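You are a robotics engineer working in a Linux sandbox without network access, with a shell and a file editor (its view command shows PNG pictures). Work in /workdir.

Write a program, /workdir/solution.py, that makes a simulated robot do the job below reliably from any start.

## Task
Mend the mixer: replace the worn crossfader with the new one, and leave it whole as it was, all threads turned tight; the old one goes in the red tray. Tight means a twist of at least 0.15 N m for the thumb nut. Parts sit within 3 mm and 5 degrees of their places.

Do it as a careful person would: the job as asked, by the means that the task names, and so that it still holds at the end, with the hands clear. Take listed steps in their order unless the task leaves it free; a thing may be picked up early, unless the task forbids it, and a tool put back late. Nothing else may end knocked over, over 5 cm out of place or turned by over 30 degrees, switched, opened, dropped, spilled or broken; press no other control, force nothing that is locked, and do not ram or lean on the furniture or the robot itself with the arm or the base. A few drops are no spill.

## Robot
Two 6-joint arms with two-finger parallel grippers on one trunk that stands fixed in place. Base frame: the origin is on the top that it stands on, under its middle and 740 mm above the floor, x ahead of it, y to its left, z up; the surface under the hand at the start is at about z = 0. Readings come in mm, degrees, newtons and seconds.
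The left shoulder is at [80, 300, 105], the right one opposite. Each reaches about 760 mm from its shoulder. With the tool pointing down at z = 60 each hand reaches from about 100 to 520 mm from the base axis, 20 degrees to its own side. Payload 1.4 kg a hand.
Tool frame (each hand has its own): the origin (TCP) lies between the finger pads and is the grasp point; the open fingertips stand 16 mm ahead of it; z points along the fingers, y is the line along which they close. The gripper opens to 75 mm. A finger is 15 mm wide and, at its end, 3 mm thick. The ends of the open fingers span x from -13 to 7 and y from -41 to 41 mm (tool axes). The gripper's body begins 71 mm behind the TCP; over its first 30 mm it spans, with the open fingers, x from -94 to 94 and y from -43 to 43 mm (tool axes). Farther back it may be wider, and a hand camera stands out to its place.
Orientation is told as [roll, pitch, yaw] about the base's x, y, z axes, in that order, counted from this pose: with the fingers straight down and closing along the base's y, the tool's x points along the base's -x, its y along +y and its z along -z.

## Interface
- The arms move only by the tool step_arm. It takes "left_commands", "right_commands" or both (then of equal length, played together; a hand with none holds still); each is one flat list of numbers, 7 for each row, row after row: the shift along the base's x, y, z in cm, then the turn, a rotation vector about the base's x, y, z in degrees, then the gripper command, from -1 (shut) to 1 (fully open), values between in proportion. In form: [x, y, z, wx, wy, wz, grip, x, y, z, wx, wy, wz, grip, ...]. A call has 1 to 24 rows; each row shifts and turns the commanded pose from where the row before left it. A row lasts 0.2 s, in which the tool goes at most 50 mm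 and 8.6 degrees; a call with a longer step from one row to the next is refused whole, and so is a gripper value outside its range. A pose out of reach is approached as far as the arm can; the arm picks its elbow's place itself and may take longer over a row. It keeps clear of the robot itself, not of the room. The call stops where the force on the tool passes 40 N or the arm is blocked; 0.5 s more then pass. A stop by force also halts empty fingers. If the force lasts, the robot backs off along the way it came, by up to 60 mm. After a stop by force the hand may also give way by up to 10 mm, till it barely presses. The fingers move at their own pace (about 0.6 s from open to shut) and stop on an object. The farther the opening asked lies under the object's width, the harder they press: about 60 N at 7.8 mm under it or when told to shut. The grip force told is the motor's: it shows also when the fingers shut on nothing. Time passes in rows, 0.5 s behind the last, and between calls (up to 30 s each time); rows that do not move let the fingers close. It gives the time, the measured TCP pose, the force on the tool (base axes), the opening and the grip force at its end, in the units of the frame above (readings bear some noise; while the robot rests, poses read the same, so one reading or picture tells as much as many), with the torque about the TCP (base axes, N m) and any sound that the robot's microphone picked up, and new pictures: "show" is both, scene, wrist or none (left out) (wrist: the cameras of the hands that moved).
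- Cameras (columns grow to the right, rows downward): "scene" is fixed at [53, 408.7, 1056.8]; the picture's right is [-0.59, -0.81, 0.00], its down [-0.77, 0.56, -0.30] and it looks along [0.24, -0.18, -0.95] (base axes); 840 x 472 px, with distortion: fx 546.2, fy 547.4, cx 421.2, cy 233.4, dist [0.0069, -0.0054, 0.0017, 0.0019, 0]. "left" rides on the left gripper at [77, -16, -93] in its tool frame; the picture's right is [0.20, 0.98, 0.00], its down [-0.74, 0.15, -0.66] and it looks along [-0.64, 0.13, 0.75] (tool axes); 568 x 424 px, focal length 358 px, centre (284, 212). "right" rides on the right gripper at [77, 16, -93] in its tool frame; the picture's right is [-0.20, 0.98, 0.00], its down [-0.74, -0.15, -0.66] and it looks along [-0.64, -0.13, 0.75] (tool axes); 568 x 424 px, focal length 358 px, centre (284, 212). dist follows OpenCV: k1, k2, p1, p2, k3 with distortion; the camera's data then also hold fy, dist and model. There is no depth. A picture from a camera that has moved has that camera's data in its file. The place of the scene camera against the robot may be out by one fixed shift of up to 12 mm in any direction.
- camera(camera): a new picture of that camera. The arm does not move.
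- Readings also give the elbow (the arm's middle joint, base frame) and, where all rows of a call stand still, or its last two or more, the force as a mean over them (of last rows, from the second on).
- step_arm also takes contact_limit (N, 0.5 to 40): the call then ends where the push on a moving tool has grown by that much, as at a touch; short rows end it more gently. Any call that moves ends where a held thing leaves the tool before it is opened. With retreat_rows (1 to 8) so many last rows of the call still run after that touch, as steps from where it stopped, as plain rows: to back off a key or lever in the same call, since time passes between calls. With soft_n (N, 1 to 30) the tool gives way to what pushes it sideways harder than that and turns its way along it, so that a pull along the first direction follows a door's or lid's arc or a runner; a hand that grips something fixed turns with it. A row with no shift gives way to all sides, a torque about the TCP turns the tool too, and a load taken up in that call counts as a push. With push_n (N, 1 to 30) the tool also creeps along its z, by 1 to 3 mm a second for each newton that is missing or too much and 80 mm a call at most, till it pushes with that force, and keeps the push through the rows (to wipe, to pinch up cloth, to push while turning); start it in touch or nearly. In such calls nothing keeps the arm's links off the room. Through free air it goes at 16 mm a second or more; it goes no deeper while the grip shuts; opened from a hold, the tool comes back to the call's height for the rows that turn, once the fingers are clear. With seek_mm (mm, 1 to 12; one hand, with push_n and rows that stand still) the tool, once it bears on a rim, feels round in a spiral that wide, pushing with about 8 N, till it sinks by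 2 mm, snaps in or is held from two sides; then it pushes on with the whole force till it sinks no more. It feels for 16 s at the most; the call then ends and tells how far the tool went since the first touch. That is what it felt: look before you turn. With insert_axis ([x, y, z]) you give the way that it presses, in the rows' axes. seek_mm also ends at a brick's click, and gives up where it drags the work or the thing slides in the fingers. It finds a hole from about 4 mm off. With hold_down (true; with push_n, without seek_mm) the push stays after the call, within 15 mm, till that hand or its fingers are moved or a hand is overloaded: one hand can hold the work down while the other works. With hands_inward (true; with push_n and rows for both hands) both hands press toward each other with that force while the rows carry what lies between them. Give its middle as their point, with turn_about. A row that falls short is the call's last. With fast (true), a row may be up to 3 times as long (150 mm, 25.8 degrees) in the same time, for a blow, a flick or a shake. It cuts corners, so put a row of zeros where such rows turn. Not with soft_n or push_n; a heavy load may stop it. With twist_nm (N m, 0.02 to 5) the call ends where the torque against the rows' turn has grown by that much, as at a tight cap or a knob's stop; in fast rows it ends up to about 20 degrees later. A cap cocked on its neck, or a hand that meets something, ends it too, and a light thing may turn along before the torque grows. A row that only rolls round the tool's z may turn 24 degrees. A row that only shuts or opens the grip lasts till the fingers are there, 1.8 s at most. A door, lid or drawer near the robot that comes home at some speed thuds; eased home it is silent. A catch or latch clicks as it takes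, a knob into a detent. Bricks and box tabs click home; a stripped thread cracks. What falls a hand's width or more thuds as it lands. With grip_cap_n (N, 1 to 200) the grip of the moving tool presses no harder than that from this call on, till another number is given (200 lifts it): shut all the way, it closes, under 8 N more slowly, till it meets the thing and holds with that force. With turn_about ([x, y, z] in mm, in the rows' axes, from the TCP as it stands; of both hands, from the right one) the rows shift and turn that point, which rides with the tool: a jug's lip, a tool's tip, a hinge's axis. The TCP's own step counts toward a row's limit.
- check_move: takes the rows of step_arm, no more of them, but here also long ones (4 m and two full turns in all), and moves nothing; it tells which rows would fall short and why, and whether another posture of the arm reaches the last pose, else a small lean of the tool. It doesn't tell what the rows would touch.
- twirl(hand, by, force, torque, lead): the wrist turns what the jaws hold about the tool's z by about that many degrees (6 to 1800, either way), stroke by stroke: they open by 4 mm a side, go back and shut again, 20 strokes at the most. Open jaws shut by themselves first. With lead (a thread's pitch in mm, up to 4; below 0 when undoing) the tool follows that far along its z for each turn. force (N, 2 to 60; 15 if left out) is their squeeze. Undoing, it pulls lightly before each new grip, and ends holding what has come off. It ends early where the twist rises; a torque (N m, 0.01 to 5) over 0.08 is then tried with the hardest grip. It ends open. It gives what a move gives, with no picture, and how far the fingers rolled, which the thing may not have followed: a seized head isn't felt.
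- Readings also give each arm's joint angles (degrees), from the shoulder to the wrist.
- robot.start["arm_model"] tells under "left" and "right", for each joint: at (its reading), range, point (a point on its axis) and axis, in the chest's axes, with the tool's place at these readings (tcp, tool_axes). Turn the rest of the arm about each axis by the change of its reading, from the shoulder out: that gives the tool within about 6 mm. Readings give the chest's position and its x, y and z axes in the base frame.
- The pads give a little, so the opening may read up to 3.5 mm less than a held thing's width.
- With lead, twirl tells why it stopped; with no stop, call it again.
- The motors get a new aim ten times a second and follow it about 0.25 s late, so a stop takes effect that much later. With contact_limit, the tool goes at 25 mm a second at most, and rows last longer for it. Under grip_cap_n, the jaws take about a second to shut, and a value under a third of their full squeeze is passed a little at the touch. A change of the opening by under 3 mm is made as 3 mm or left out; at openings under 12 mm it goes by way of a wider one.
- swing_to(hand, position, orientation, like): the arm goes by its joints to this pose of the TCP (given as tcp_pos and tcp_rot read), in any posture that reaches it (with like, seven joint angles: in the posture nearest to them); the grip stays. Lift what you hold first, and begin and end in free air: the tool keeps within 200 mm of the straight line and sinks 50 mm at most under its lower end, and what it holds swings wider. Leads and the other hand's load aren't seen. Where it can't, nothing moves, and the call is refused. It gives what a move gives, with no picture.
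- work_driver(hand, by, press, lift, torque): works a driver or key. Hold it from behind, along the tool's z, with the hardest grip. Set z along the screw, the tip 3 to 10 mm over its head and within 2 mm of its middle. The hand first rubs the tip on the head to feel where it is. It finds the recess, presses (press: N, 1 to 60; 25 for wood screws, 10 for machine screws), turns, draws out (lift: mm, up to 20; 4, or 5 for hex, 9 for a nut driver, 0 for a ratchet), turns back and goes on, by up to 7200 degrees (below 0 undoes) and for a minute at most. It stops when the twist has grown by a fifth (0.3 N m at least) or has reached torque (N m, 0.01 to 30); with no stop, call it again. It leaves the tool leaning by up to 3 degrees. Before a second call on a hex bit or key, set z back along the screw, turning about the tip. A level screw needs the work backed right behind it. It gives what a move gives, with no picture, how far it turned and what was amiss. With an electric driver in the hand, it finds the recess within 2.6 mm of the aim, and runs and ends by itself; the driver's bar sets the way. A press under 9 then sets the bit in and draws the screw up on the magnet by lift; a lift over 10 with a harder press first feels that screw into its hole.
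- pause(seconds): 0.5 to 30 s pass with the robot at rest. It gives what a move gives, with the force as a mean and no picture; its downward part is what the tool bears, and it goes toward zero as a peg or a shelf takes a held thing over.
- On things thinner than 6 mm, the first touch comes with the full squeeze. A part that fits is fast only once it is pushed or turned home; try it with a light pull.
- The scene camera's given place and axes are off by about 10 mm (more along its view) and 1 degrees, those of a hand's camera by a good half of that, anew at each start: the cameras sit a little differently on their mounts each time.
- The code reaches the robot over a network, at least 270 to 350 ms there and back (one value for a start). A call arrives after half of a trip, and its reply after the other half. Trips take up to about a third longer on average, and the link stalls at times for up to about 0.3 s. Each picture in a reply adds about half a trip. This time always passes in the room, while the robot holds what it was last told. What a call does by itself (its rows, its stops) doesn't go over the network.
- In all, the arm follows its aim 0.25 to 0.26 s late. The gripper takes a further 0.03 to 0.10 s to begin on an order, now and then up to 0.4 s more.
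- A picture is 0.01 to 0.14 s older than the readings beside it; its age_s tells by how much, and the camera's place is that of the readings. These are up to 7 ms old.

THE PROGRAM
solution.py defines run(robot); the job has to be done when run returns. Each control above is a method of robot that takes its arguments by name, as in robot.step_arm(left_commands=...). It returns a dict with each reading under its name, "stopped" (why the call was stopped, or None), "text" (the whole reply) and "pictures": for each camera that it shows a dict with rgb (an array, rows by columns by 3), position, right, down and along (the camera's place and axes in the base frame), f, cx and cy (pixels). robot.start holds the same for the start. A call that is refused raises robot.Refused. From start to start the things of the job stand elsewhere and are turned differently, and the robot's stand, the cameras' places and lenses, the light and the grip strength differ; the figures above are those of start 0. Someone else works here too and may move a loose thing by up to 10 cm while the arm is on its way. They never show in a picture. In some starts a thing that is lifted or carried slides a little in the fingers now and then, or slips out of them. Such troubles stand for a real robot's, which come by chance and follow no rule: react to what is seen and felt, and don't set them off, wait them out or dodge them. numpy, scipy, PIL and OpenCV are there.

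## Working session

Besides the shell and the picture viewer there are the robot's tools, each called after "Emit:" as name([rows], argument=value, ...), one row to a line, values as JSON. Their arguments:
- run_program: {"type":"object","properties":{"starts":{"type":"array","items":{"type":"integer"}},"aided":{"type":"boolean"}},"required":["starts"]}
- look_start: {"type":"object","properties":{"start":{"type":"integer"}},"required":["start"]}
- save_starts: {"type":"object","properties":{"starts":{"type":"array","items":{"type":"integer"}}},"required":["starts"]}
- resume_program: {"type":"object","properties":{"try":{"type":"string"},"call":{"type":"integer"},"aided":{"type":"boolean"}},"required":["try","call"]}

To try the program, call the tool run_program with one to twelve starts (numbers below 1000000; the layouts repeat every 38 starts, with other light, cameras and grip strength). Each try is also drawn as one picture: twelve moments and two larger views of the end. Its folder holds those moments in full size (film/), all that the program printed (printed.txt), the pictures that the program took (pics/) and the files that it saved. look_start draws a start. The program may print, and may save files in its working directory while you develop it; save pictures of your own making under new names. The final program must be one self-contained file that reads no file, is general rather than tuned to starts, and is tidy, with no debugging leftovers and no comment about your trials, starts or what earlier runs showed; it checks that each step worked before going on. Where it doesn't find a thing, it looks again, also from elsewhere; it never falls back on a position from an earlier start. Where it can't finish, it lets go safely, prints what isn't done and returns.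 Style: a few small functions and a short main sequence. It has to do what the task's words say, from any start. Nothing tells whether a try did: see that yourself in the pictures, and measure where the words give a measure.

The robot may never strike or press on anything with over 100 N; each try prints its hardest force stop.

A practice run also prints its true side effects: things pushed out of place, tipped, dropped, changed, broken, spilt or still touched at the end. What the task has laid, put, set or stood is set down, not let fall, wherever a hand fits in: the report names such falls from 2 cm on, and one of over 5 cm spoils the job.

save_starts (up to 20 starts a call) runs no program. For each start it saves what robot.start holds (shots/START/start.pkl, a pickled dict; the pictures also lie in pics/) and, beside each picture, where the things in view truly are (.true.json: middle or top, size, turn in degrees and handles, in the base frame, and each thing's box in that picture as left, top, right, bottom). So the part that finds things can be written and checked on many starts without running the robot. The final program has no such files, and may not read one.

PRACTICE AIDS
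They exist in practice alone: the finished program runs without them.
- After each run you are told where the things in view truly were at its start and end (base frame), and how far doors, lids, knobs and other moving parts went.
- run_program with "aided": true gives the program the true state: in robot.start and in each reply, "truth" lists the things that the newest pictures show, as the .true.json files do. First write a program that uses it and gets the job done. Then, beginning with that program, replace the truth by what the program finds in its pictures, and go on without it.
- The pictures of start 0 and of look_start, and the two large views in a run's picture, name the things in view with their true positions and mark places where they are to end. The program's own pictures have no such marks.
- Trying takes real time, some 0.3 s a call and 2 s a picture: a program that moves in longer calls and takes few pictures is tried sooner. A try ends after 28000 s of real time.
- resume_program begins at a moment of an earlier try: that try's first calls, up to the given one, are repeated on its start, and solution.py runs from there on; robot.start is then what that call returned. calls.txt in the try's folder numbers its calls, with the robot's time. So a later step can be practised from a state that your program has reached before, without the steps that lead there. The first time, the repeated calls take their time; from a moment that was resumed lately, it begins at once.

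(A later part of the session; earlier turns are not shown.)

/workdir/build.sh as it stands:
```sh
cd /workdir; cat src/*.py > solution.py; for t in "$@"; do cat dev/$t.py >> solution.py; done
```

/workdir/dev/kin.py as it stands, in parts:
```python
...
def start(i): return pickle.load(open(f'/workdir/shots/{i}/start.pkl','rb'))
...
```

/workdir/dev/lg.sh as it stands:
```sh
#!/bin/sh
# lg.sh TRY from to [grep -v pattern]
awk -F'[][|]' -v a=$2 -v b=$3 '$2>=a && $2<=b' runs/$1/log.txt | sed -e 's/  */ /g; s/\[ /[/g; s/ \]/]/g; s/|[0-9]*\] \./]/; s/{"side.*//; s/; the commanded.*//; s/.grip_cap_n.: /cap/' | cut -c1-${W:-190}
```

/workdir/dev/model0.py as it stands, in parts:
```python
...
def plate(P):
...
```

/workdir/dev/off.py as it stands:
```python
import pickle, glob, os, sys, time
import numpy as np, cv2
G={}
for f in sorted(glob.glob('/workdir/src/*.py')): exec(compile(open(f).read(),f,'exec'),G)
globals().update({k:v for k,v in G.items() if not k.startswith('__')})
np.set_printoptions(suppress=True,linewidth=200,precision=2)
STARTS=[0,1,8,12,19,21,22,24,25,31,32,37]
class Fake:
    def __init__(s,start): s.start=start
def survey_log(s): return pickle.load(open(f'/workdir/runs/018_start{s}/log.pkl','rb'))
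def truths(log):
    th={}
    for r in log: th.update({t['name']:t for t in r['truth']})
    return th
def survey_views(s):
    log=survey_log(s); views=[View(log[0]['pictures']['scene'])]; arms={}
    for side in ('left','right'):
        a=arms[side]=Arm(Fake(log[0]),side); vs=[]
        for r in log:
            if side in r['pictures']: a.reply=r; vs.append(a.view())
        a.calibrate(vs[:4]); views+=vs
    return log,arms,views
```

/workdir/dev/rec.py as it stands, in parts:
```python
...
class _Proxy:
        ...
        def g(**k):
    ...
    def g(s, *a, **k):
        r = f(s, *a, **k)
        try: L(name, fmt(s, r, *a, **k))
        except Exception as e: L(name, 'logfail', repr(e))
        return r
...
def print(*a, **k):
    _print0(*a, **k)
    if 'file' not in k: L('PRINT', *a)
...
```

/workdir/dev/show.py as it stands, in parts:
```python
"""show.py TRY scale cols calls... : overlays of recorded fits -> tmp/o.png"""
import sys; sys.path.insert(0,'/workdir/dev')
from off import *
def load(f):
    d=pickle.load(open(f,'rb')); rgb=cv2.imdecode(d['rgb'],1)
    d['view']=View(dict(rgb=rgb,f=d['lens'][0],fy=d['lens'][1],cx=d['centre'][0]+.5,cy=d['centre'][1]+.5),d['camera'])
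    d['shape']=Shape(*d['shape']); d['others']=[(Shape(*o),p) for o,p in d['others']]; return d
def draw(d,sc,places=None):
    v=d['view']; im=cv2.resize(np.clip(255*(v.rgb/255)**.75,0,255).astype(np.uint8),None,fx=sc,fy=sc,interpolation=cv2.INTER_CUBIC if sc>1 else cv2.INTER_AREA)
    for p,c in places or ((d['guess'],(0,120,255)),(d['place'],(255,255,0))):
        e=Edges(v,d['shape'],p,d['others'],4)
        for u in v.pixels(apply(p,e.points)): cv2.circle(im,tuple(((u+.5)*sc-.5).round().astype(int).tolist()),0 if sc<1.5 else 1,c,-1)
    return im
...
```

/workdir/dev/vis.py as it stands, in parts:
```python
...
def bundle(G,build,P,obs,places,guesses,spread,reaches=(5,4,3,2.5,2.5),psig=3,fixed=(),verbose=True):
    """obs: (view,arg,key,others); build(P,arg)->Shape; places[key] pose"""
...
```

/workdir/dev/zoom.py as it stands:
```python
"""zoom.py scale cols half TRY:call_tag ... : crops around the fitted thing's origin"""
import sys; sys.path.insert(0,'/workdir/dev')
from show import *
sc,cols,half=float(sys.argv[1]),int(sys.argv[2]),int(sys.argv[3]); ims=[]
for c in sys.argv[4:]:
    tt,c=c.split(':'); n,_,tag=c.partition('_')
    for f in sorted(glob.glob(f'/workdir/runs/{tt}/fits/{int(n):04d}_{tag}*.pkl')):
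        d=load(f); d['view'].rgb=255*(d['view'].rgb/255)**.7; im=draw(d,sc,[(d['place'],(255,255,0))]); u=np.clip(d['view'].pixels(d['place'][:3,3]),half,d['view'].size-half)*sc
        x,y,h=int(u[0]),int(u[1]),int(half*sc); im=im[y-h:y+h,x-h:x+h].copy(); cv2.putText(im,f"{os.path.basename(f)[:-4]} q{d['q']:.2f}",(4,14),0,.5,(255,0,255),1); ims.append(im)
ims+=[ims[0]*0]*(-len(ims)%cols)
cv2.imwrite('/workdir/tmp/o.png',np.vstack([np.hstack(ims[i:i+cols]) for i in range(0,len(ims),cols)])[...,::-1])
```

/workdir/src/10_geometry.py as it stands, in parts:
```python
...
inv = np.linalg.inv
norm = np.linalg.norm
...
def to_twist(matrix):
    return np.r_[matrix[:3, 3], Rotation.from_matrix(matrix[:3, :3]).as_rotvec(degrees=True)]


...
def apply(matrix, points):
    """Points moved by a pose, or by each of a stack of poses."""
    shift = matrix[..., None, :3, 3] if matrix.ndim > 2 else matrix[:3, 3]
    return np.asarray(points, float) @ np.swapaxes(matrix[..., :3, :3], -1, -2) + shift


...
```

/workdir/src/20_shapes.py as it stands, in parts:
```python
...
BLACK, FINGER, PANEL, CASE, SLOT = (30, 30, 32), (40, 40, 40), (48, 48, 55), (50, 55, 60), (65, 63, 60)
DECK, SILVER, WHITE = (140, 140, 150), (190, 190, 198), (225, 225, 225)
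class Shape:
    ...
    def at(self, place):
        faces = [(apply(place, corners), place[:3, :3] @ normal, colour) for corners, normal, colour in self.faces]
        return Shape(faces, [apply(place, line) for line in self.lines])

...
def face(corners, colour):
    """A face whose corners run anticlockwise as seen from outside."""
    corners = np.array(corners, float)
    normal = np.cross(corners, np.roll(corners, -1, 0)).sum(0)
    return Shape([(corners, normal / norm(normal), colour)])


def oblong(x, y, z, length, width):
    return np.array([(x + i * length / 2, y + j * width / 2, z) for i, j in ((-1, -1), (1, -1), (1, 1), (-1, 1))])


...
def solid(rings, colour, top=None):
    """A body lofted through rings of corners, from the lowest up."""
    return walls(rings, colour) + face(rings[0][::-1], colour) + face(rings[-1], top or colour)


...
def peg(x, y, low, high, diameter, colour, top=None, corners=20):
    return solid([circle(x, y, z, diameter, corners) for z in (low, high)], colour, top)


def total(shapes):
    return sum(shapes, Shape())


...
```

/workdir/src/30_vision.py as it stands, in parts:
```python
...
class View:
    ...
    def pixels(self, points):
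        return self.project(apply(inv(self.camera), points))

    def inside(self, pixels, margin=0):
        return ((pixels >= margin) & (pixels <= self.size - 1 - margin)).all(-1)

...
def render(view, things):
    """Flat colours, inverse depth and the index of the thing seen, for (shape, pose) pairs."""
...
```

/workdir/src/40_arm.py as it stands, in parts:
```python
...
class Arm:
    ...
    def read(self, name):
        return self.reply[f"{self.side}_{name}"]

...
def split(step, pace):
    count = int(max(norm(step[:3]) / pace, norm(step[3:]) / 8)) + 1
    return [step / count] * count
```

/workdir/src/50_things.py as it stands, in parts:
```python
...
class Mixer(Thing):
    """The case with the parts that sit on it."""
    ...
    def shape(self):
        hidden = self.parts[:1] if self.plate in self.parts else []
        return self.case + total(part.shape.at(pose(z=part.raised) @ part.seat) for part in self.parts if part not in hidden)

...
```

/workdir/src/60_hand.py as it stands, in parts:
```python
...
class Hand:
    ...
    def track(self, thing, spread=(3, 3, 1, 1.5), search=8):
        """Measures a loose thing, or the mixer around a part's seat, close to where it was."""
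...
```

View /workdir/tmp/o.png

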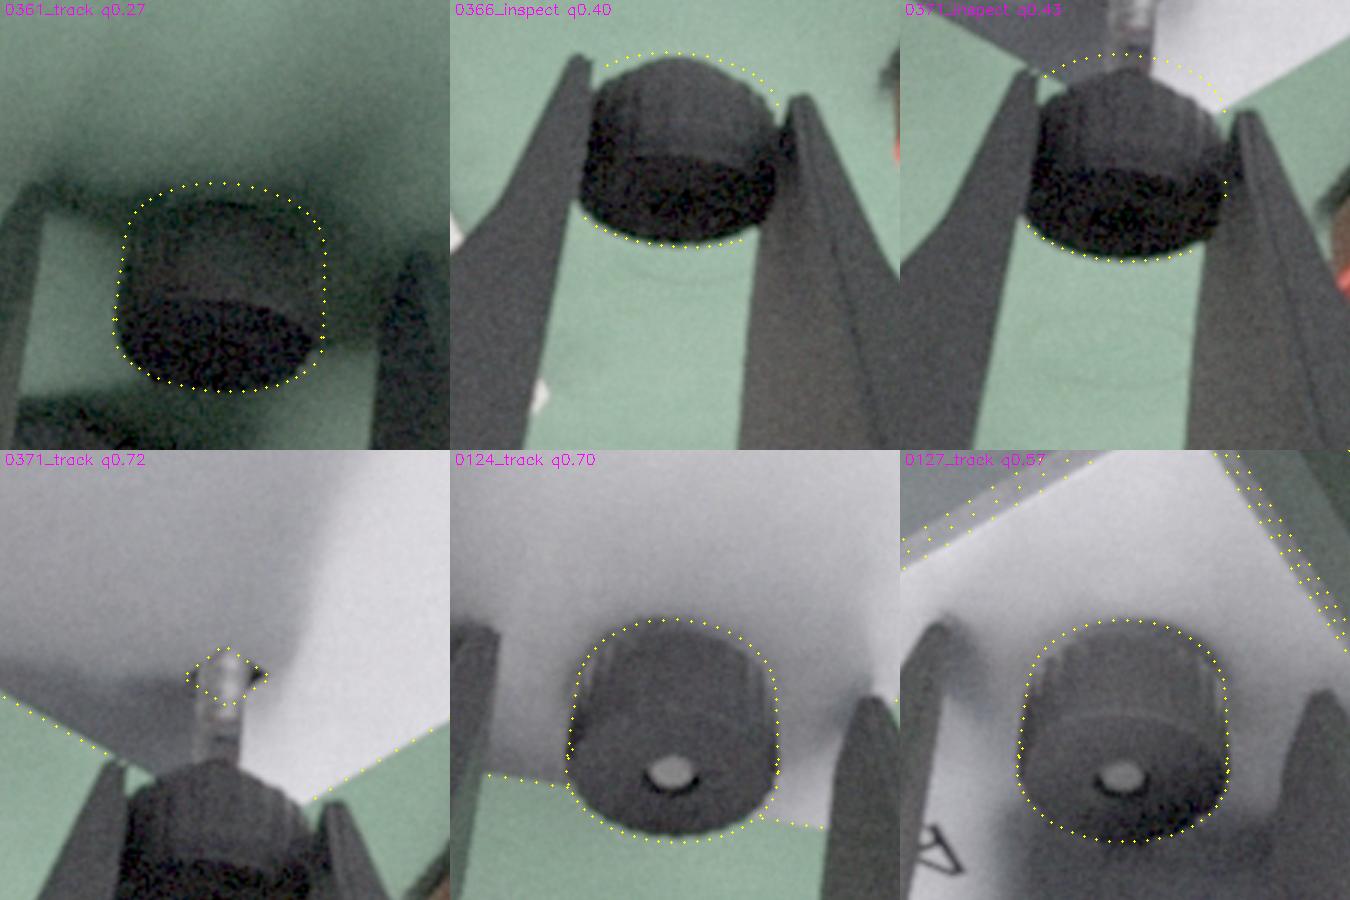

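```bash
cd /workdir && sed -n '/def bundle/,$p' dev/vis.py; cat > tmp/nutviews.py <<'E'
import sys; sys.path.insert(0,'/workdir/dev')
from show import *
out=[]
for f in sorted(glob.glob('/workdir/runs/021_*/fits/*track.pkl')):
    r=f.split('/')[3]; n=int(os.path.basename(f)[:4])
    L=open(f'/workdir/runs/{r}/log.txt').read().split('\n')
    s4=[int(l[1:l.index('|')]) for l in L if 'STEP 4' in l]
    if s4 and n>s4[0]+8: continue
    l=[l for l in L if l.startswith(f'[{n}|') and ' track ' in l][0]
    d=pickle.load(open(f,'rb'))
    if len(d['shape'][0])<150 or d['q']<.55: continue
    m=Mixer(); part=[p for p in m.parts if f'track {p.name} ' in l]
    if not part: continue
    M=d['place']@inv(part[0].seat); d=load(f); v=d['view']
    for nu in m.nuts:
        c=apply(M@nu.seat,(0,0,8)); u=v.pixels(c); ray=v.camera[:3,3]-c
        if v.inside(u,45) and apply(inv(v.camera),c)[2]>0 and render(v,d['others'])[2][int(u[1]),int(u[0])]<0: out.append((np.degrees(np.arcsin(ray[2]/norm(ray))),norm(ray),f,M,nu.seat,u))
out.sort(key=lambda o:o[0]); pickle.dump(out,open('/workdir/tmp/nutviews.pkl','wb')); print(len(out),[(round(o[0]),round(o[1])) for o in out])
ims=[]
for o in out[:8]:
    v=load(o[2])['view']; h=int(18*358/o[1])+6; x,y=o[5].astype(int); im=v.rgb[max(y-h,0):y+h,max(x-h,0):x+h]; ims.append(cv2.resize((255*(im/255)**.55).astype(np.uint8),(330,330),interpolation=cv2.INTER_CUBIC)[::-1,::-1])
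cv2.imwrite('/workdir/tmp/o.png',np.vstack([np.hstack(ims[:4]),np.hstack(ims[4:])])[...,::-1])
E
python3 tmp/nutviews.py
```

```text
def bundle(G,build,P,obs,places,guesses,spread,reaches=(5,4,3,2.5,2.5),psig=3,fixed=(),verbose=True):
    """obs: (view,arg,key,others); build(P,arg)->Shape; places[key] pose"""
    names=[k for k in P if k not in fixed]; P0=dict(P); keys=list(places); n=len(names)
    for reach in reaches:
        N=n+6*len(keys); H=np.zeros((N,N)); g=np.zeros(N); cache={}; q=[]; rows=[]
        for view,arg,key,others in obs:
            if arg not in cache:
                sh=build(P,arg); V=verts(sh)
                dV=np.stack([(verts(build({**P,k:P[k]+.01},arg))-V)/.01 for k in names],-1)
                cache[arg]=(sh,cKDTree(V),dV)
            sh,tree,dV=cache[arg]; place=places[key]
            e=G['Edges'](view,sh,place,others,4)
            if len(e.points)<5: continue
            local=np.linalg.inv(view.camera)@place
            seen,px,nr=e.projected(view,local); off,cl=e.match(view,px,nr,reach)
            pull=nr*view.lens/seen[:,2:]; pull=np.c_[pull,-(pull*seen[:,:2]).sum(1)/seen[:,2]]@local[:3,:3]
            i0=tree.query(e.ends[:,0])[1]; i1=tree.query(e.ends[:,1])[1]
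            dP=dV[i0]*(1-e.share[:,:,None])+dV[i1]*e.share[:,:,None]
            J=np.c_[np.einsum('nc,ncp->np',pull,dP),pull,np.radians(np.cross(e.points,pull))]
            idx=np.r_[np.arange(n),n+6*keys.index(key)+np.arange(6)]
            rows.append((J,idx,off,cl)); q.append(np.mean(cl*np.exp(-.5*(off/.9)**2)))
        x=np.zeros(N)
        for scale in (reach/2,reach/3,reach/4):
            H=np.zeros((N,N)); g=np.zeros(N)
            for J,idx,off,cl in rows:
                w=.5*cl/(1+((off-J@x[idx])/scale)**2)**2
                H[np.ix_(idx,idx)]+=(J.T*w)@J; g[idx]+=(J.T*w)@off
            for i,k in enumerate(names): H[i,i]+=1/psig**2; g[i]-=(P[k]-P0[k])/psig**2
            for j,k in enumerate(keys):
                d=G['to_twist'](np.linalg.inv(guesses[k])@places[k]); ii=n+6*j+np.arange(6)
                H[ii,ii]+=1/np.square(spread); g[ii]-=d/np.square(spread)
            x=np.linalg.solve(H,g)
        for i,k in enumerate(names): P[k]+=x[i]
        for j,k in enumerate(keys): places[k]=places[k]@G['to_pose'](x[n+6*j:n+6*j+6])
        if verbose: print('reach',reach,'quality',np.mean(q).round(3))
    sd=np.sqrt(np.diag(np.linalg.inv(H)))[:n]
    if verbose: print(', '.join(f'{k}={P[k]:.2f}({s:.2f})' for k,s in zip(names,sd)))
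    return P
def mount(side):
    s=1 if side=='left' else -1
    al=np.array([-.643,.133*s,.754]); al/=np.linalg.norm(al); ri=np.array([.2025*s,.979,0]); ri-=al*(ri@al); ri/=np.linalg.norm(ri)
    T=np.eye(4); T[:3,:3]=np.array([ri,np.cross(al,ri),al]).T; T[:3,3]=[77.4,-16.2*s,-93.]; return T
41 [(15, 295), (22, 189), (23, 187), (24, 294), (26, 170), (26, 169), (26, 245), (27, 165), (27, 244), (28, 205), (31, 188), (32, 258), (37, 281), (38, 222), (38, 162), (39, 163), (39, 162), (41, 178), (42, 208), (43, 124), (43, 124), (45, 126), (45, 179), (48, 170), (48, 145), (49, 176), (50, 177), (52, 208), (53, 157), (54, 129), (54, 154), (55, 198), (56, 189), (56, 154), (57, 207), (57, 208), (58, 164), (59, 175), (60, 150), (63, 193), (68, 181)]
```

View /workdir/tmp/o.png

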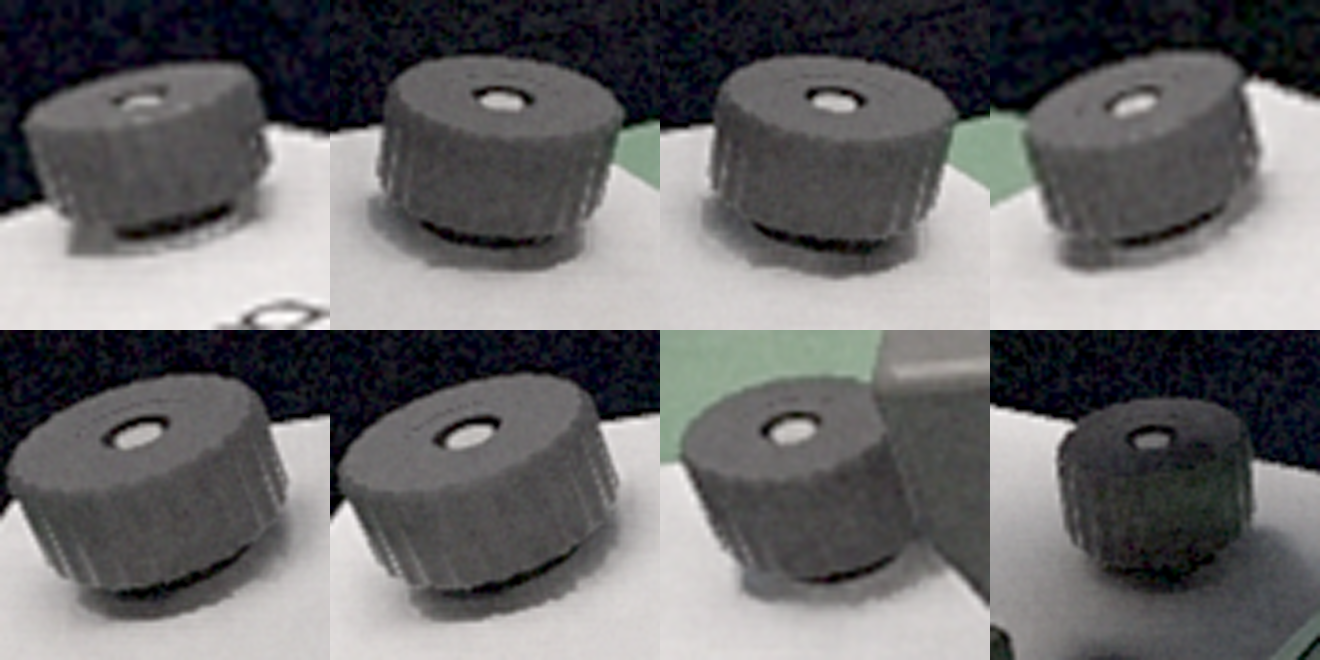

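```bash
cd /workdir && cat > tmp/cal.py <<'E'
import sys; sys.path.insert(0,'/workdir/dev')
from show import *
import vis
obs=[];places={}
for f in sorted(glob.glob('/workdir/runs/021_*/fits/*track.pkl')):
    r=f.split('/')[3]; n=int(os.path.basename(f)[:4])
    L=open(f'/workdir/runs/{r}/log.txt').read().split('\n')
    st={int(l.split()[2]):int(l[1:l.index('|')]) for l in L if '] STEP' in l}
    if 4 in st and n>st[4]+7: continue
    l=[l for l in L if l.startswith(f'[{n}|') and ' track ' in l][0]
    d=pickle.load(open(f,'rb'))
    if len(d['shape'][0])<150 or d['q']<.55: continue
    m=Mixer(); part=[p for p in m.parts if f'track {p.name} ' in l]
    if not part: continue
    k=max(k for k in st if st[k]<n)
    d=load(f); places[f]=d['place']@inv(part[0].seat); obs.append((d['view'],k,f,d['others']))
m=Mixer(); base=m.case+m.plate.shape.at(m.plate.seat)
def build(P,k):
    nu=peg(0,0,P['n0'],P['n1'],P['D'],BLACK,corners=24)+peg(0,0,0.1,P['n0']-.02,P['H'],BLACK,corners=24)
    def cp(c): return solid([oblong(0,0,P['c0'],P['L0'],P['W0']),oblong(0,0,P['c1'],P['L1'],P['W1'])],c)+face(oblong(0,0,P['c1']+P['dz'],P['sl'],P['sw']),WHITE)
    return base+total(nu.at(n.seat) for n in m.nuts)+total(cp(c.tint).at(c.seat) for c in m.caps[k-1:])
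P=dict(n0=4.5,n1=16,D=23,H=17,c0=.3,c1=17.8,L0=23.4,L1=23.3,W0=13.4,W1=13.3,sl=21.5,sw=2.5,dz=.3)
print(len(obs)); vis.bundle(G,build,P,obs,places,dict(places),(3,3,3,1,1,1),fixed=('dz',))
E
python3 tmp/cal.py
```

```text
57
reach 5 quality 0.71
reach 4 quality 0.727
reach 3 quality 0.731
reach 2.5 quality 0.732
reach 2.5 quality 0.733
n0=5.65(0.16), n1=15.03(0.06), D=23.67(0.04), H=21.63(0.09), c0=-1.99(0.08), c1=17.97(0.03), L0=22.32(0.10), L1=22.89(0.05), W0=13.59(0.09), W1=13.15(0.05), sl=21.32(0.10), sw=2.58(0.04)
```

```bash
cd /workdir && grep -h "inspect .* nut" runs/021_start{0,37}/log.txt | cut -c1-30 | tr '\n' ' ' | sed 's/inspect//g; s/|[0-9]*//g' | cut -c1-900; python3 dev/zoom.py 3 4 55 $(for r in 021_start0 021_start37; do grep "inspect .* nut" runs/$r/log.txt | cut -d'|' -f1 | tr -d '[' | awk -v r=$r 'NR<=3||NR==10{print r":"$1"_i"}'; done)
```

```text
[185]  left nut q=0 [267]  right nut q= [366]  left nut q= [367]  left nut q= [368]  left nut q= [369]  left nut q= [370]  left nut q= [371]  left nut q= [378]  left nut q= [379]  left nut q= [380]  left nut q= [381]  left nut q= [382]  left nut q= [383]  left nut q= [384]  left nut q= [391]  left nut q= [392]  left nut q= [393]  left nut q= [394]  left nut q= [395]  left nut q= [396]  left nut q= [397]  left nut q= [404]  left nut q= [405]  left nut q= [406]  left nut q= [407]  left nut q= [408]  left nut q= [414]  left nut q= [204]  left nut q=0 [285]  right nut q [400]  left nut q= [401]  left nut q= [402]  left nut q= [403]  left nut q= [513]  right nut q [514]  right nut q [515]  right nut q [516]  right nut q [517]  right nut q [518]  right nut q [519]  right nut q [526]  right nut q [527]  right nut q [528]  right nut q [529]  right nut q [530]  right nut q [531]  right nut q [532
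```

View /workdir/tmp/o.png

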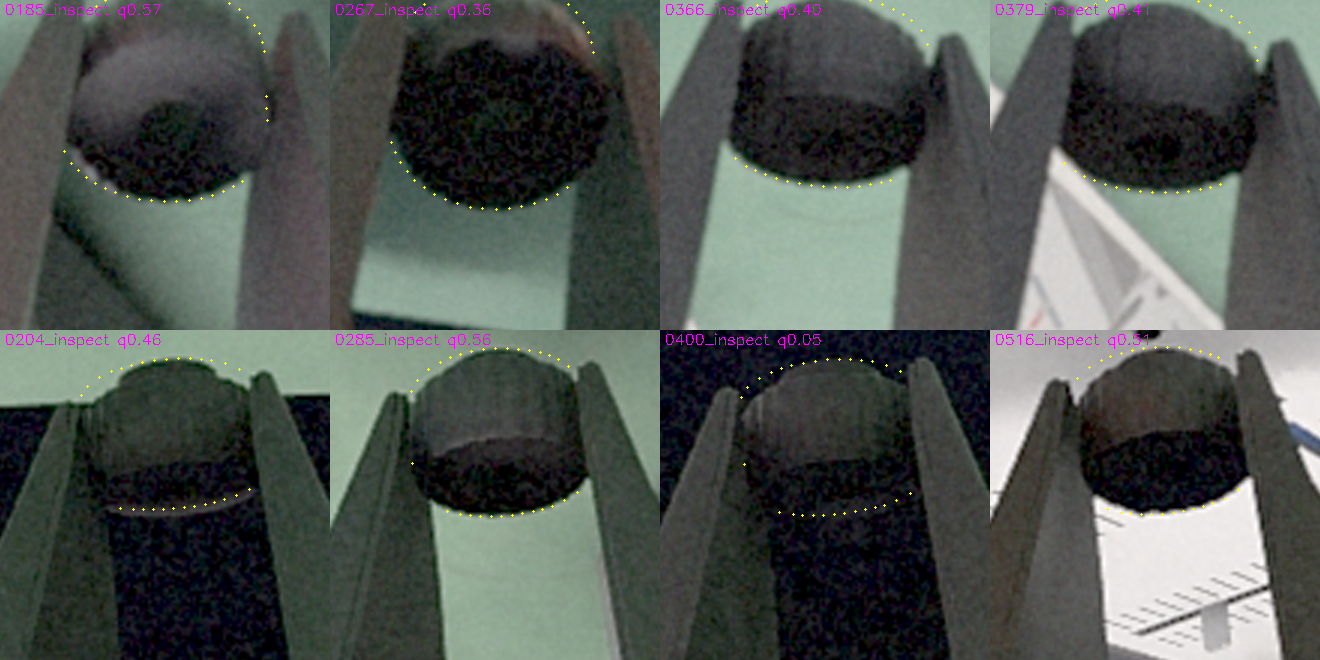

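```bash
cd /workdir && cat > tmp/cal2.py <<'E'
import sys; sys.path.insert(0,'/workdir/dev')
from show import *
import vis
obs=[];places={}; ds={}
old=peg(0,0,3,16,23.4,BLACK,corners=24)
for r,ns in (('021_start0',(185,366,367,368,378,379)),('021_start37',(204,285,513,514,515,516))):
    for n in ns:
        f=f'/workdir/runs/{r}/fits/{n:04d}_inspect.pkl'; d=ds[f]=load(f)
        A=np.concatenate([c for c,_,_ in old.faces]); B=np.concatenate([c for c,_,_ in d['shape'].faces])
        R=Rotation.align_vectors(B-B.mean(0),A-A.mean(0))[0].as_matrix(); T=np.eye(4); T[:3,:3]=R; T[:3,3]=B.mean(0)-R@A.mean(0)
        places[f]=d['guess']@T; obs.append((d['view'],0,f,d['others']))
def build(P,k): return peg(0,0,P['n0'],P['n1'],P['D'],BLACK,corners=24)+peg(0,0,P['h0'],P['n0']-.02,P['H'],BLACK,corners=24)
P=dict(n0=5,n1=15.5,D=23.4,H=14,h0=0.); g=dict(places)
vis.bundle(G,build,P,obs,places,g,(1.5,1.5,1.5,2,2,1),reaches=(8,6,5,4,3,2.5,2.5),psig=1.5,fixed=('n1',))
for f in places: print(f[18:],to_twist(inv(g[f])@places[f]))
ims=[]
for f in list(places)[::2]:
    d=ds[f]; d['shape']=build(P,0); d['view'].rgb=255*(d['view'].rgb/255)**.7; im=draw(d,4,[(places[f],(255,255,0))]); x,y=(d['view'].pixels(apply(places[f],(0,0,9)))*4).astype(int); ims.append(im[y-180:y+180,x-180:x+180])
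cv2.imwrite('/workdir/tmp/o.png',np.vstack([np.hstack(ims[:3]),np.hstack(ims[3:])])[...,::-1])
E
python3 tmp/cal2.py
```

```text
reach 8 quality 0.292
reach 6 quality 0.731
reach 5 quality 0.755
reach 4 quality 0.758
reach 3 quality 0.762
reach 2.5 quality 0.756
reach 2.5 quality 0.75
n0=4.82(0.31), D=22.41(0.28), H=13.64(0.83), h0=0.57(0.39)
start0/fits/0185_inspect.pkl [-1.77  0.47  1.78 -0.01 -0.48 -0.01]
start0/fits/0366_inspect.pkl [-0.64  0.32  0.36  0.39 -0.25  0.  ]
start0/fits/0367_inspect.pkl [-0.63  0.3   0.36  0.4  -0.27  0.  ]
start0/fits/0368_inspect.pkl [-0.67  0.29  0.34  0.37 -0.34  0.  ]
start0/fits/0378_inspect.pkl [-0.57  0.34  0.41  0.4  -0.3   0.  ]
start0/fits/0379_inspect.pkl [-0.61  0.3   0.38  0.35 -0.24  0.  ]
start37/fits/0204_inspect.pkl [ 0.3  -0.33 -1.95  0.   -0.78  0.  ]
start37/fits/0285_inspect.pkl [ 0.83 -1.05 -0.43  0.9   0.95 -0.  ]
start37/fits/0513_inspect.pkl [-0.38 -0.62  0.38  0.77  0.45  0.01]
start37/fits/0514_inspect.pkl [-0.29 -0.53  0.4   0.87  0.4   0.  ]
start37/fits/0515_inspect.pkl [-0.32 -0.63  0.41  0.9   0.44  0.  ]
start37/fits/0516_inspect.pkl [-0.25 -0.63  0.44  0.9   0.48  0.01]
```

View /workdir/tmp/o.png

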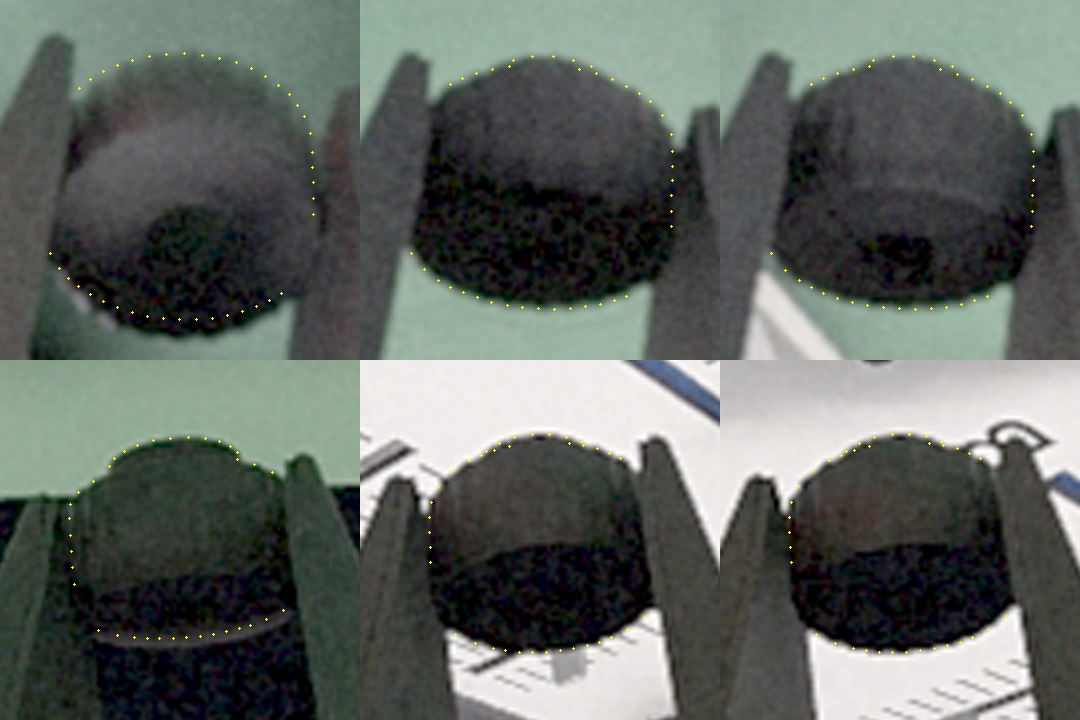

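```bash
cd /workdir && dev/lg.sh 021_start1 17 70 | grep -v "^\[[0-9]*\] [lr] " | cut -c1-170| tail -12; echo; dev/lg.sh 021_start31 17 70 | cut -c1-150 | grep -v " find "; echo; n=$(grep "nothing under" runs/021_start12/log.txt | cut -d'|' -f1 | tr -d '['); dev/lg.sh 021_start12 $((n-19)) $n | cut -c1-120
```

```text
[55|199] track new crossfader False q=0.03 moved [-1.5 2.4 2.6 -0.1 -0.1 0.6] merit=0.00 miss [-6.6 1.6 -93.1]
[55|199] find new crossfader 1 None
[55|199] track new crossfader False q=0.03 moved [-3.8 2. 2.5 -0.7 -0. -0.1] merit=0.00 miss [-6.6 1.6 -93.1]
[57|209] find new crossfader 1 None
[57|209] track new crossfader False q=0.08 moved [14.2 10.8 -6.7 0.5 0.1 0.8] merit=0.35 miss [-75.3 -75. -116.7]
[58|214] find new crossfader 1 (array([-91.1, 138. , 21.5]), -117)
[58|214] locate new crossfader at [-91.1 138. 21.5] up [-0. 1. -0.] hd 63 truth []
[58|214] PRINT stand_up new crossfader: there is no way to move the new crossfader; trying again
[60|235] PRINT stand_up new crossfader: there is no way to move the new crossfader; trying again
[62|255] PRINT stand_up new crossfader: there is no way to move the new crossfader; trying again
[64|276] PRINT Not done: there is no way to move the new crossfader.
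[67|306] END cpu 120

[17] l 24 d [26.5 -207.5 -1.7] [-1.1 0.1 -86.7] -> [181.8 168. 150.2] [-0.2 -1. -48.9] gap 75.0 F [1.6 -2.9 0.9] Tz 0.04 
[18] l 8 d [-0.7 1.5 1.1] [1.2 -0.1 0.4] -> [180.8 170.2 150.4] [0.4 -0.3 -48.4] gap 75.0 F [1.1 -0.3 -0.4] Tz 0.0 PIC 
[18|71] locate mixer at [244.6 15.8 4.] up [-0. 0. 1.] hd 174 truth [([240.0, 23.0, 38.0], 172.0)]
[18|71] SURVEY left [('mixer', array([244.6, 15.8]), 174), ('red tray', array([475.4, 128.3]), 18), ('new crossfader', array([8.2, -147.8]), -72)]
[18|71] STEP 0 stand_up new crossfader 
[19] l 24 d [-0.8 129.8 -0.4] [-2.6 1.1 48.4] -> [179.5 299.8 149.7] [0. 0. -0.1] gap 75.0 F [-1. 0.1 0.4] Tz -0.02 
[20] l 1 d [0. 0. 0.] [0. 0. 0.] -> [179.5 299.8 149.7] [0. 0. -0.1] gap 75.0 F [0.5 -0.5 0.9] Tz -0.01 PIC 
[20|91] plan new crossfader w21.4 lean10 to [-71. -160. 10.] roll -3->35
[21] r 24 d [-166. 167.6 13.4] [3.1 -9.5 107.5] -> [15.3 -132.2 161.7] [0.6 -11.4 106.9] gap 39.0 F [0.9 -1.7 -1.2] Tz 0.0 
[22] r 14 d [0. -0. -83.9] [-0. -0. -0.] -> [14.2 -132.5 77.8] [0.7 -11.6 107.4] gap 39.0 F [0.1 0. -0.9] Tz 0.02 PIC 
[22|101] locate new crossfader at [11.1 -144.2 10.] up [-0. -1. -0.] hd -72 truth [([25.0, -137.0, 10.0], 107.0)]
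[23] r 13 d [5.7 0.5 -32.6] [-0.4 1.1 0.1] -> [16.7 -130.9 66.4] [1. -11.8 107.3] gap 39.0 F [-0.9 0.2 0.7] Tz -0.01 PIC 
[23|103] track new crossfader False q=0.02 moved [-3.3 -0.9 -0.1 0. -0.1 -0.1] merit=0.02 miss [-5.6 -13.3 -56.4]
[23|103] PRINT stand_up new crossfader: the new crossfader is not where it was; trying again
[24] l 1 d [0. 0. 0.] [0. 0. 0.] -> [179.5 299.8 149.7] [0. 0. -0.1] gap 75.0 F [-0.1 -0.1 -0.5] Tz 0.01 
[25] l 2 d [0. 0. 0.] [0. -0. 0.] -> [179.5 299.8 149.7] [0. 0. 0.] gap 75.0 F [0.3 0.1 0.6] Tz 0.01 PIC 
[26] l 17 d [0.5 0.2 0.3] [-0. 0. 0.] -> [180.9 299.2 150.4] [0. -0.2 -0.1] gap 75.0 F [0.1 0.5 -0.7] Tz -0.01 PIC 
[26|122] plan new crossfader w21.4 lean10 to [-71. -160. 10.] roll -5->35
[27] r 24 d [1. 3.4 14.3] [-0.5 0.6 0.] -> [18.3 -129. 77.8] [2.3 -11.3 107.2] gap 39.0 F [-0.1 -0.6 0.3] Tz -0.02 
[28] r 1 d [0. 0. 0.] [0. 0. 0.] -> [18.3 -129. 77.8] [2.3 -11.3 107.2] gap 39.0 F [0.4 -1.4 0.6] Tz -0.01 PIC 
[28|128] locate new crossfader at [62.3 -98.1 9.6] up [-0. -1. -0.] hd -70 truth [([75.0, -91.0, 10.0], 110.0)]
[28|128] plan new crossfader w21.4 lean10 to [-71. -160. 10.] roll -21->35
[29] r 24 d [49.6 48.6 2.5] [0.6 -3. 2.5] -> [68.4 -80.8 80.4] [0.3 -10.7 110.2] gap 39.0 F [-0.9 2.1 1.3] Tz -0.03 
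[30] r 4 d [-0.1 -0.6 0.2] [-0.3 0.3 0.2] -> [67.9 -80.1 80.5] [0.4 -10.9 110.2] gap 39.0 F [-0.9 0.5 0.2] Tz 0.02 PIC 
[30|136] locate new crossfader at [61.4 -99.4 10.1] up [-0. -1. -0.] hd -70 truth [([75.0, -91.0, 10.0], 110.0)]
[31] r 13 d [0.8 -7.2 -34.8] [0.8 -0.1 -0.1] -> [69.3 -88.1 44.8] [0. -11.3 110.3] gap 39.0 F [-1.6 0.7 0.7] Tz -0.02 PIC 
[31|140] track new crossfader False q=0.33 moved [-0.5 1.1 0.3 -1.3 -0.4 -0.7] merit=0.61 miss [-7.9 -11.3 -34.7]
[31|140] PRINT stand_up new crossfader: the new crossfader is not where it was; trying again
[32] l 1 d [0. 0. 0.] [0. 0. 0.] -> [180.8 299.2 150.3] [0. -0.2 -0.1] gap 75.0 F [-0.3 0. 1.1] Tz 0.03 
[33] l 2 d [0. 0. 0.] [0. -0. 0.] -> [180.8 299.2 150.3] [0. -0.2 -0.1] gap 75.0 F [0.4 -0.5 -0.5] Tz 0.01 PIC 
[33|143] plan new crossfader w21.4 lean0 to [280. 229. 10.] roll -16->-12
[34] l 24 d [-103.1 -411.6 -45.6] [-0.3 -1.8 -69.7] -> [169.5 -48.5 151.3] [-1.2 -3.4 -57.7] gap 39.0 F [0.5 -1.2 0.3] Tz 0.03 
[35] l 12 d [-0. 0.6 -24.2] [3. 0.2 -0.] -> [168.8 -49.2 151.2] [-1.2 -3.4 -57.8] gap 39.0 F [-0.5 1.7 -0.7] Tz -0.02 PIC 
[35|161] track new crossfader False q=0.25 moved [-6. -14. 2.3 0.5 -0.1 3.3] merit=0.29 miss [-107.4 -50.2 -141.1]
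[36] l 19 d [-107.8 59.8 -1.2] [3.6 -0.2 -32.] -> [168.2 -48. 150.9] [-1.2 -3.3 -58.] gap 75.0 F [-0.6 0.8 -0.6] Tz 0.0 PIC STOP stopped in row 4 (lef
[36|163] PRINT stand_up new crossfader: stopped in row 4 (left hand): the arm was blocked (arm near the other arm)
[37] l 1 d [0. 0. 0.] [0. 0. 0.] -> [168.4 -47.9 151.] [-1.2 -3.3 -58.] gap 75.0 F [-0.1 1.6 -0.7] Tz -0.05 
[38] l 2 d [0. 0. 0.] [0. 0. 0.] -> [168.4 -48. 151.] [-1.2 -3.3 -58.] gap 75.0 F [0.2 1.1 -1.5] Tz -0.03 PIC 
[38|165] plan new crossfader w21.4 lean0 to [280. 229. 10.] roll -16->-12
[39] l 24 d [-90.7 -64.4 -46.3] [2. 1.3 -11.8] -> [157.2 -6.1 156.8] [-0.6 -2. -62.2] gap 39.0 F [0.9 -1. -0.1] Tz -0.03 
[40] l 12 d [-0. 0.6 -24.2] [3. 0.2 -0.] -> [158.5 -3.8 135.] [0.6 0.2 -62.4] gap 39.0 F [0.5 -0.2 0.4] Tz -0.01 PIC 
[40|183] track new crossfader False q=0.15 moved [-6.5 -10.3 3.1 -0.2 0.2 -1.] merit=0.38 miss [-97.1 -95.6 -124.9]
[41] l 18 d [-97.5 14.4 15.] [-0.3 0.5 -27.4] -> [155.9 -2.6 134.5] [0.7 0.5 -63.] gap 75.0 F [-0.9 0.9 -0.2] Tz 0.02 PIC STOP stopped in row 4 (left 
[41|185] PRINT Not done: stopped in row 4 (left hand): the arm was blocked (arm near the other arm)
[42] l 3 d [0. 0. 15.] [0. -0. 0.] -> [157.4 -2.6 150.] [0.6 0.1 -62.8] gap 75.0 F [-0.8 0.9 -1.1] Tz 0.0 PIC 
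[43] l 24 d [23.9 301.9 -1.1] [-4.7 1.6 62.5] -> [157.1 -3.8 154.2] [0.5 -0.3 -62.9] gap 75.0 F [2.3 -5. 0.9] Tz 0.0 
[44] l 6 d [-1.3 0.7 1.1] [0.6 0.6 0.3] -> [157.8 -2.9 155.6] [0.5 -0.9 -62.8] gap 75.0 F [-0.7 -0.1 0.] Tz 0.05 PIC 
[44|190] END cpu 64

[107] l 2 d [0. 0. 8.] [0. 0. 0.] -> [259. 297.6 98.2] [3.6 0.8 -38.4] gap 13.5 F [-0.3 0.6 -2.4] Tz -0.01 HEARD pop 
[107|324] plan red cap w13.5 lean0 to [-20. 100. 0.] roll 29->58
[108] l 24 d [-182.8 -126.5 51.8] [-3.7 0.8 -44.4] -> [76.2 170. 151.1] [0.2 -0.5 -82.2] gap 13.5 F [2.2 -1.8 1.6] Tz 0.
[109] l 24 d [-96.2 -71.1 -79.] [0. 0. -97.2] -> [-14.8 123.5 164.8] [0.2 -0.2 -166.1] gap 13.5 F [-0.7 -0.8 -0.3] Tz -0
[110] l 10 d [0. -0. 0.] [-0. -0. 0.] -> [-12.7 124.1 165.2] [0.3 0.7 -165.6] gap 13.5 F [1.1 0.1 0.1] Tz 0.0 PIC 
[110|336] inspect red cap q=0.46 moved [-1.1 -0.3 -0.4 -0.6 2.5 0.]
[111] l 20 d [-6.1 -24.1 -125.8] [0.5 -1.8 -14.4] -> [-12.7 124.1 165.2] [0.3 0.7 -165.6] gap 13.5 F [0.9 0.8 -0.7] Tz 0
[112] l 1 d [0. 0. -5.] [0. 0. 0.] -> [-12.5 124.6 161.2] [0.1 0.7 -165.6] gap 13.5 F [-2.1 -2.6 1.6] Tz -0.01 
[113] l 1 d [0. 0. -5.] [0. 0. 0.] -> [-12.8 124.3 157.7] [0.1 0.9 -165.9] gap 13.5 F [0.1 -0.7 -0.1] Tz 0.02 
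[114] l 1 d [0. 0. -5.] [0. 0. 0.] -> [-13. 125.1 151.6] [0. 1. -165.9] gap 13.5 F [-0.8 -2. 0.3] Tz -0.03 
[115] l 1 d [0. 0. -5.] [0. 0. 0.] -> [-12.3 124.8 147.] [-0.1 1. -165.7] gap 13.5 F [-0.8 -0.2 1.] Tz 0.0 
[116] l 1 d [0. 0. -5.] [0. 0. 0.] -> [-13.4 124.6 142.2] [0. 0.9 -165.9] gap 13.5 F [-0.3 -0.5 1.4] Tz 0.01 
[117] l 1 d [0. 0. -5.] [0. 0. 0.] -> [-12.9 124.3 136.3] [0. 0.9 -165.7] gap 13.5 F [-0.1 -0.5 1.3] Tz 0.04 
[118] l 1 d [0. 0. -5.] [0. 0. 0.] -> [-12.9 125.5 131.4] [0. 1. -165.9] gap 13.5 F [-0.1 -1.9 1.] Tz -0.01 
[119] l 1 d [0. 0. -5.] [0. 0. 0.] -> [-12.8 125. 127.5] [0. 0.9 -165.8] gap 13.5 F [-2. -1.5 0.5] Tz 0.03 
[120] l 1 d [0. 0. -5.] [0. 0. 0.] -> [-12.9 125. 122.8] [0. 0.9 -165.8] gap 13.5 F [-0.4 -1.1 0.5] Tz -0.01 
[121] l 1 d [0. 0. -5.] [0. 0. 0.] -> [-13.4 124.2 117.2] [0.2 0.7 -165.8] gap 13.5 F [-0.7 -2. 1.] Tz 0.0 
[122] l 1 d [0. 0. -5.] [0. 0. 0.] -> [-14.3 124.1 112.4] [0.3 0.7 -165.9] gap 13.5 F [-1.2 -0.8 2.1] Tz -0.01 
[123] l 1 d [0. 0. -5.] [0. 0. 0.] -> [-13.3 123.9 108.2] [0.3 0.7 -165.7] gap 13.5 F [0.4 0.8 1.5] Tz 0.02 
[124] l 1 d [0. 0. -5.] [0. 0. 0.] -> [-13.4 124.8 103.] [0.2 0.7 -165.9] gap 13.5 F [0. -0.6 1.2] Tz 0.03 
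[125] l 1 d [0. 0. -5.] [0. 0. 0.] -> [-13.4 124.3 97.6] [0.3 0.6 -165.8] gap 13.5 F [-0.7 0.2 0.8] Tz 0.02 
[126] l 1 d [0. 0. 2.4] [0. 0. 0.] -> [-12.9 125.2 98.] [0.1 0.8 -165.8] gap 13.5 F [0.4 0.5 -1.3] Tz 0.01 
[126|353] PRINT pull_off red cap: there is nothing under the red cap; trying again
```

```bash
cd /workdir && dev/lg.sh 021_start1 30 56 | cut -c1-140 | grep -v " find "; cat > dev/x1.py <<'E'
def run(robot):
    def chk(tag,side,rows):
        r=robot.check_move(**{side+'_commands':np.ravel(rows).tolist()}); print(tag,{k:v for k,v in r.items() if k!='pictures'})
    print(robot.start['text'])
    chk('a','left',[[-.61/4,-2.41/4,-12.58/4,0,0,-14.4/4,-1]]*4)
    chk('b','left',[[0,0,-12.58/4,0,0,0,-1]]*4)
    chk('c','left',[[0,0,0,0,0,-14.4/4,-1]]*4)
    chk('d','left',[[0,-2,0,0,0,0,-1]]*4)
    r=robot.step_arm(left_commands=[-.61/4,-2.41/4,-12.58/4,0,0,-14.4/4,-1]*4); print(r['text'])
E
sh build.sh x1
```

```text
[30] l 12 d [-1.9 0.9 -35.5] [1. 0.1 -0.2] -> [-79.1 100.1 39.5] [-0.8 -0.6 179.9] gap 21.1 F [-0.2 -0.5 -0.4] Tz 0.0 
[31] l 1 d [0. 0. -5.] [0. 0. 0.] -> [-78.8 100.2 36.2] [-0.6 -0.7 179.9] gap 21.1 F [-0.2 -0.6 -0.6] Tz 0.0 
[32] l 1 d [0. 0. -5.] [0. 0. 0.] -> [-78.7 100.4 31.2] [-0.6 -0.7 179.9] gap 21.1 F [0. -0.2 0.3] Tz 0.02 
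[33] l 1 d [0. 0. -5.] [0. 0. 0.] -> [-79.5 99.9 30.] [-0.4 -0.9 179.9] gap 21.1 F [0.4 0.3 4.5] Tz 0.01 
[34] l 1 d [0. 0. -5.] [0. 0. 0.] -> [-79.5 99.8 29.9] [-0.4 -0.9 179.9] gap 21.1 F [-0.3 0.4 8.8] Tz -0.01 
[35] l 2 d [0. 0. 7.4] [0. 0. 0.] -> [-78.4 100.1 30.4] [-0.5 -0.8 180.] gap 21.1 F [0.2 0.6 0.5] Tz 0.01 
[36] l 1 d [0. 0. 0.] [0. 0. 0.] -> [-78.3 100.4 29.7] [-0.7 -0.7 179.9] gap 39.0 F [-0.2 -0.3 0.1] Tz 0.02 
[37] l 6 d [0. 0. 50.] [0. 0. -0.] -> [-77.8 99.7 74.9] [-1.2 -0.3 179.9] gap 39.0 F [-0.4 0.4 0.2] Tz 0.05 PIC 
[37|141] track new crossfader True q=0.48 moved [-2.2 0.6 -2.4 -1. 0.4 -1.1] merit=0.55 miss [16.6 -10.3 -58.9]
[37|141] plan new crossfader w7.8 lean37 to [-100. 140. 1.4] roll 112->80
[38] l 24 d [18.3 29.9 11.8] [-36. -27. -86.4] -> [-60.5 130.4 87.5] [0.8 37.9 89.2] gap 26.2 F [1.3 -0.1 -0.7] Tz 0.01 
[39] l 5 d [-0.7 0.1 -1.3] [0.3 0.3 -0.3] -> [-61.4 130.3 87.3] [1.4 37.9 89.7] gap 26.2 F [0.9 0.7 0.3] Tz 0.01 PIC 
[39|163] locate new crossfader at [-65.3 96.8 17.9] up [-0. -1. -0.] hd -2 truth []
[40] l 14 d [-2. 22.4 -40.7] [-0.7 -0.5 -0.5] -> [-64.4 147.2 57.6] [1. 38.2 88.9] gap 26.2 F [0.5 -0.5 0.8] Tz -0.03 PIC 
[40|165] track new crossfader True q=0.60 moved [1.4 3.5 0.6 0.9 0.2 0.3] merit=0.92 miss [0.5 -46.9 -39.2]
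[41] l 13 d [1.5 -6.7 -29.4] [0.5 -0. 0.4] -> [-62.6 138.7 31.9] [0.9 38.7 89.3] gap 26.2 F [1.5 1.4 3.9] Tz -0.03 PIC 
[41|169] track new crossfader True q=0.58 moved [2. -0.9 1.7 0.4 0.2 -0.1] merit=0.91 miss [0.6 -39.3 -11.8]
[42] l 11 d [1.8 0.9 -1.8] [1.4 0.3 -0.2] -> [-60.9 138.1 31.7] [1.7 38.1 89.7] gap 26.2 F [0.8 0.2 2.9] Tz -0.01 PIC 
[42|172] track new crossfader True q=0.57 moved [0.6 -0.2 0.8 0.1 0.1 0.] merit=0.91 miss [-0.5 -38.9 -10.8]
[43] l 11 d [0.7 1.3 -0.7] [0.8 -0.2 -0.1] -> [-60.5 136.7 32.4] [1.9 38. 90.1] gap 26.2 F [-0.5 0.7 1.8] Tz 0.03 PIC 
[43|175] track new crossfader True q=0.56 moved [-0.3 -1.2 0.8 0. 0.2 0.6] merit=0.90 miss [-1.2 -38.7 -10.8]
[44] l 11 d [-0.5 1.4 -0.7] [0.7 -0.2 0.3] -> [-60.6 138. 31.7] [1.6 37.6 90.2] gap 26.2 F [0.9 -1.5 1.5] Tz 0.03 PIC 
[44|178] track new crossfader True q=0.56 moved [-0.4 0.6 -0.4 0.1 0.1 -0.3] merit=0.90 miss [-1.6 -39.4 -10.5]
[45] l 1 d [0. 0. 0.] [0. 0. 0.] -> [-61.2 138.8 31.] [1.7 37.3 90.1] gap 7.0 F [1. -0.9 2.3] Tz -0.02 {cap200} 
[46] l 5 d [0. 0. 45.] [0. -0. -0.] -> [-56.3 142.7 66.8] [0.1 35.3 88.9] gap 7.0 F [-1. 0.2 -1.6] Tz 0.0 
[46|182] plan new crossfader w7.8 lean37 to [-100. 140. 1.4] roll 107->80
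[47] l 24 d [-40.8 -6.1 26.7] [64. 50.1 67.7] -> [-98.3 136.8 94.8] [1.9 -45.5 163.8] gap 7.0 F [0.9 -2.3 0.2] Tz 0.01 
[48] l 8 d [1.5 2.2 -0.9] [1.1 -1.3 0.3] -> [-96.8 139.3 93.4] [-0.1 -45. 165.6] gap 7.0 F [0.1 -1.9 0.6] Tz -0.01 PIC 
[48|190] inspect new crossfader q=0.53 moved [-0.7 -0.6 -0.5 -0.3 2. 3.2]
[49] l 12 d [2. 0. -32.3] [0.2 -1.9 -3.7] -> [-96.8 139.6 72.1] [-0.3 -44.2 162.9] gap 7.0 F [0.1 0.9 0.] Tz 0.01 
[50] l 1 d [0. 0. -5.] [0. 0. 0.] -> [-97. 138.9 69.4] [-0.3 -44.2 162.9] gap 7.0 F [0.8 0.1 0.] Tz -0.01 
[51] l 1 d [0. 0. -5.] [0. 0. 0.] -> [-97. 139. 69.4] [-0.3 -44.2 163.] gap 7.0 F [0.6 0.1 0.5] Tz 0.01 
[52] l 1 d [0. 0. -5.] [0. 0. 0.] -> [-97. 139.1 69.4] [-0.4 -44.2 163.] gap 7.0 F [-0.6 -0.2 -0.1] Tz 0.0 
[53] l 2 d [0. 0. 9.3] [0. 0. 0.] -> [-95.5 140.3 75.6] [-1. -44.2 163.5] gap 7.0 F [-1.4 -0.6 -0.7] Tz 0.02 
[54] l 1 d [0. 0. 0.] [0. 0. 0.] -> [-95.7 140.3 76.] [-0.9 -43.8 163.4] gap 25.9 F [0.1 -0.2 -0.2] Tz 0.02 
[55] l 6 d [0. 0. 50.] [-0. 0. -0.] -> [-94.8 139.4 127.1] [-0.7 -43.9 163.2] gap 25.9 F [0.5 -0.1 -0.2] Tz 0.0 PIC 
[55|199] track new crossfader False q=0.03 moved [-1.5 2.4 2.6 -0.1 -0.1 0.6] merit=0.00 miss [-6.6 1.6 -93.1]
[55|199] track new crossfader False q=0.03 moved [-3.8 2. 2.5 -0.7 -0. -0.1] merit=0.00 miss [-6.6 1.6 -93.1]
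[56] l 24 d [62.3 69.4 22.9] [16.3 -51. 53.7] -> [-33.6 206.7 151.7] [0.1 -0.1 -135.5] gap 74.9 F [1.2 -0.9 -0.4] Tz 0.05 
```

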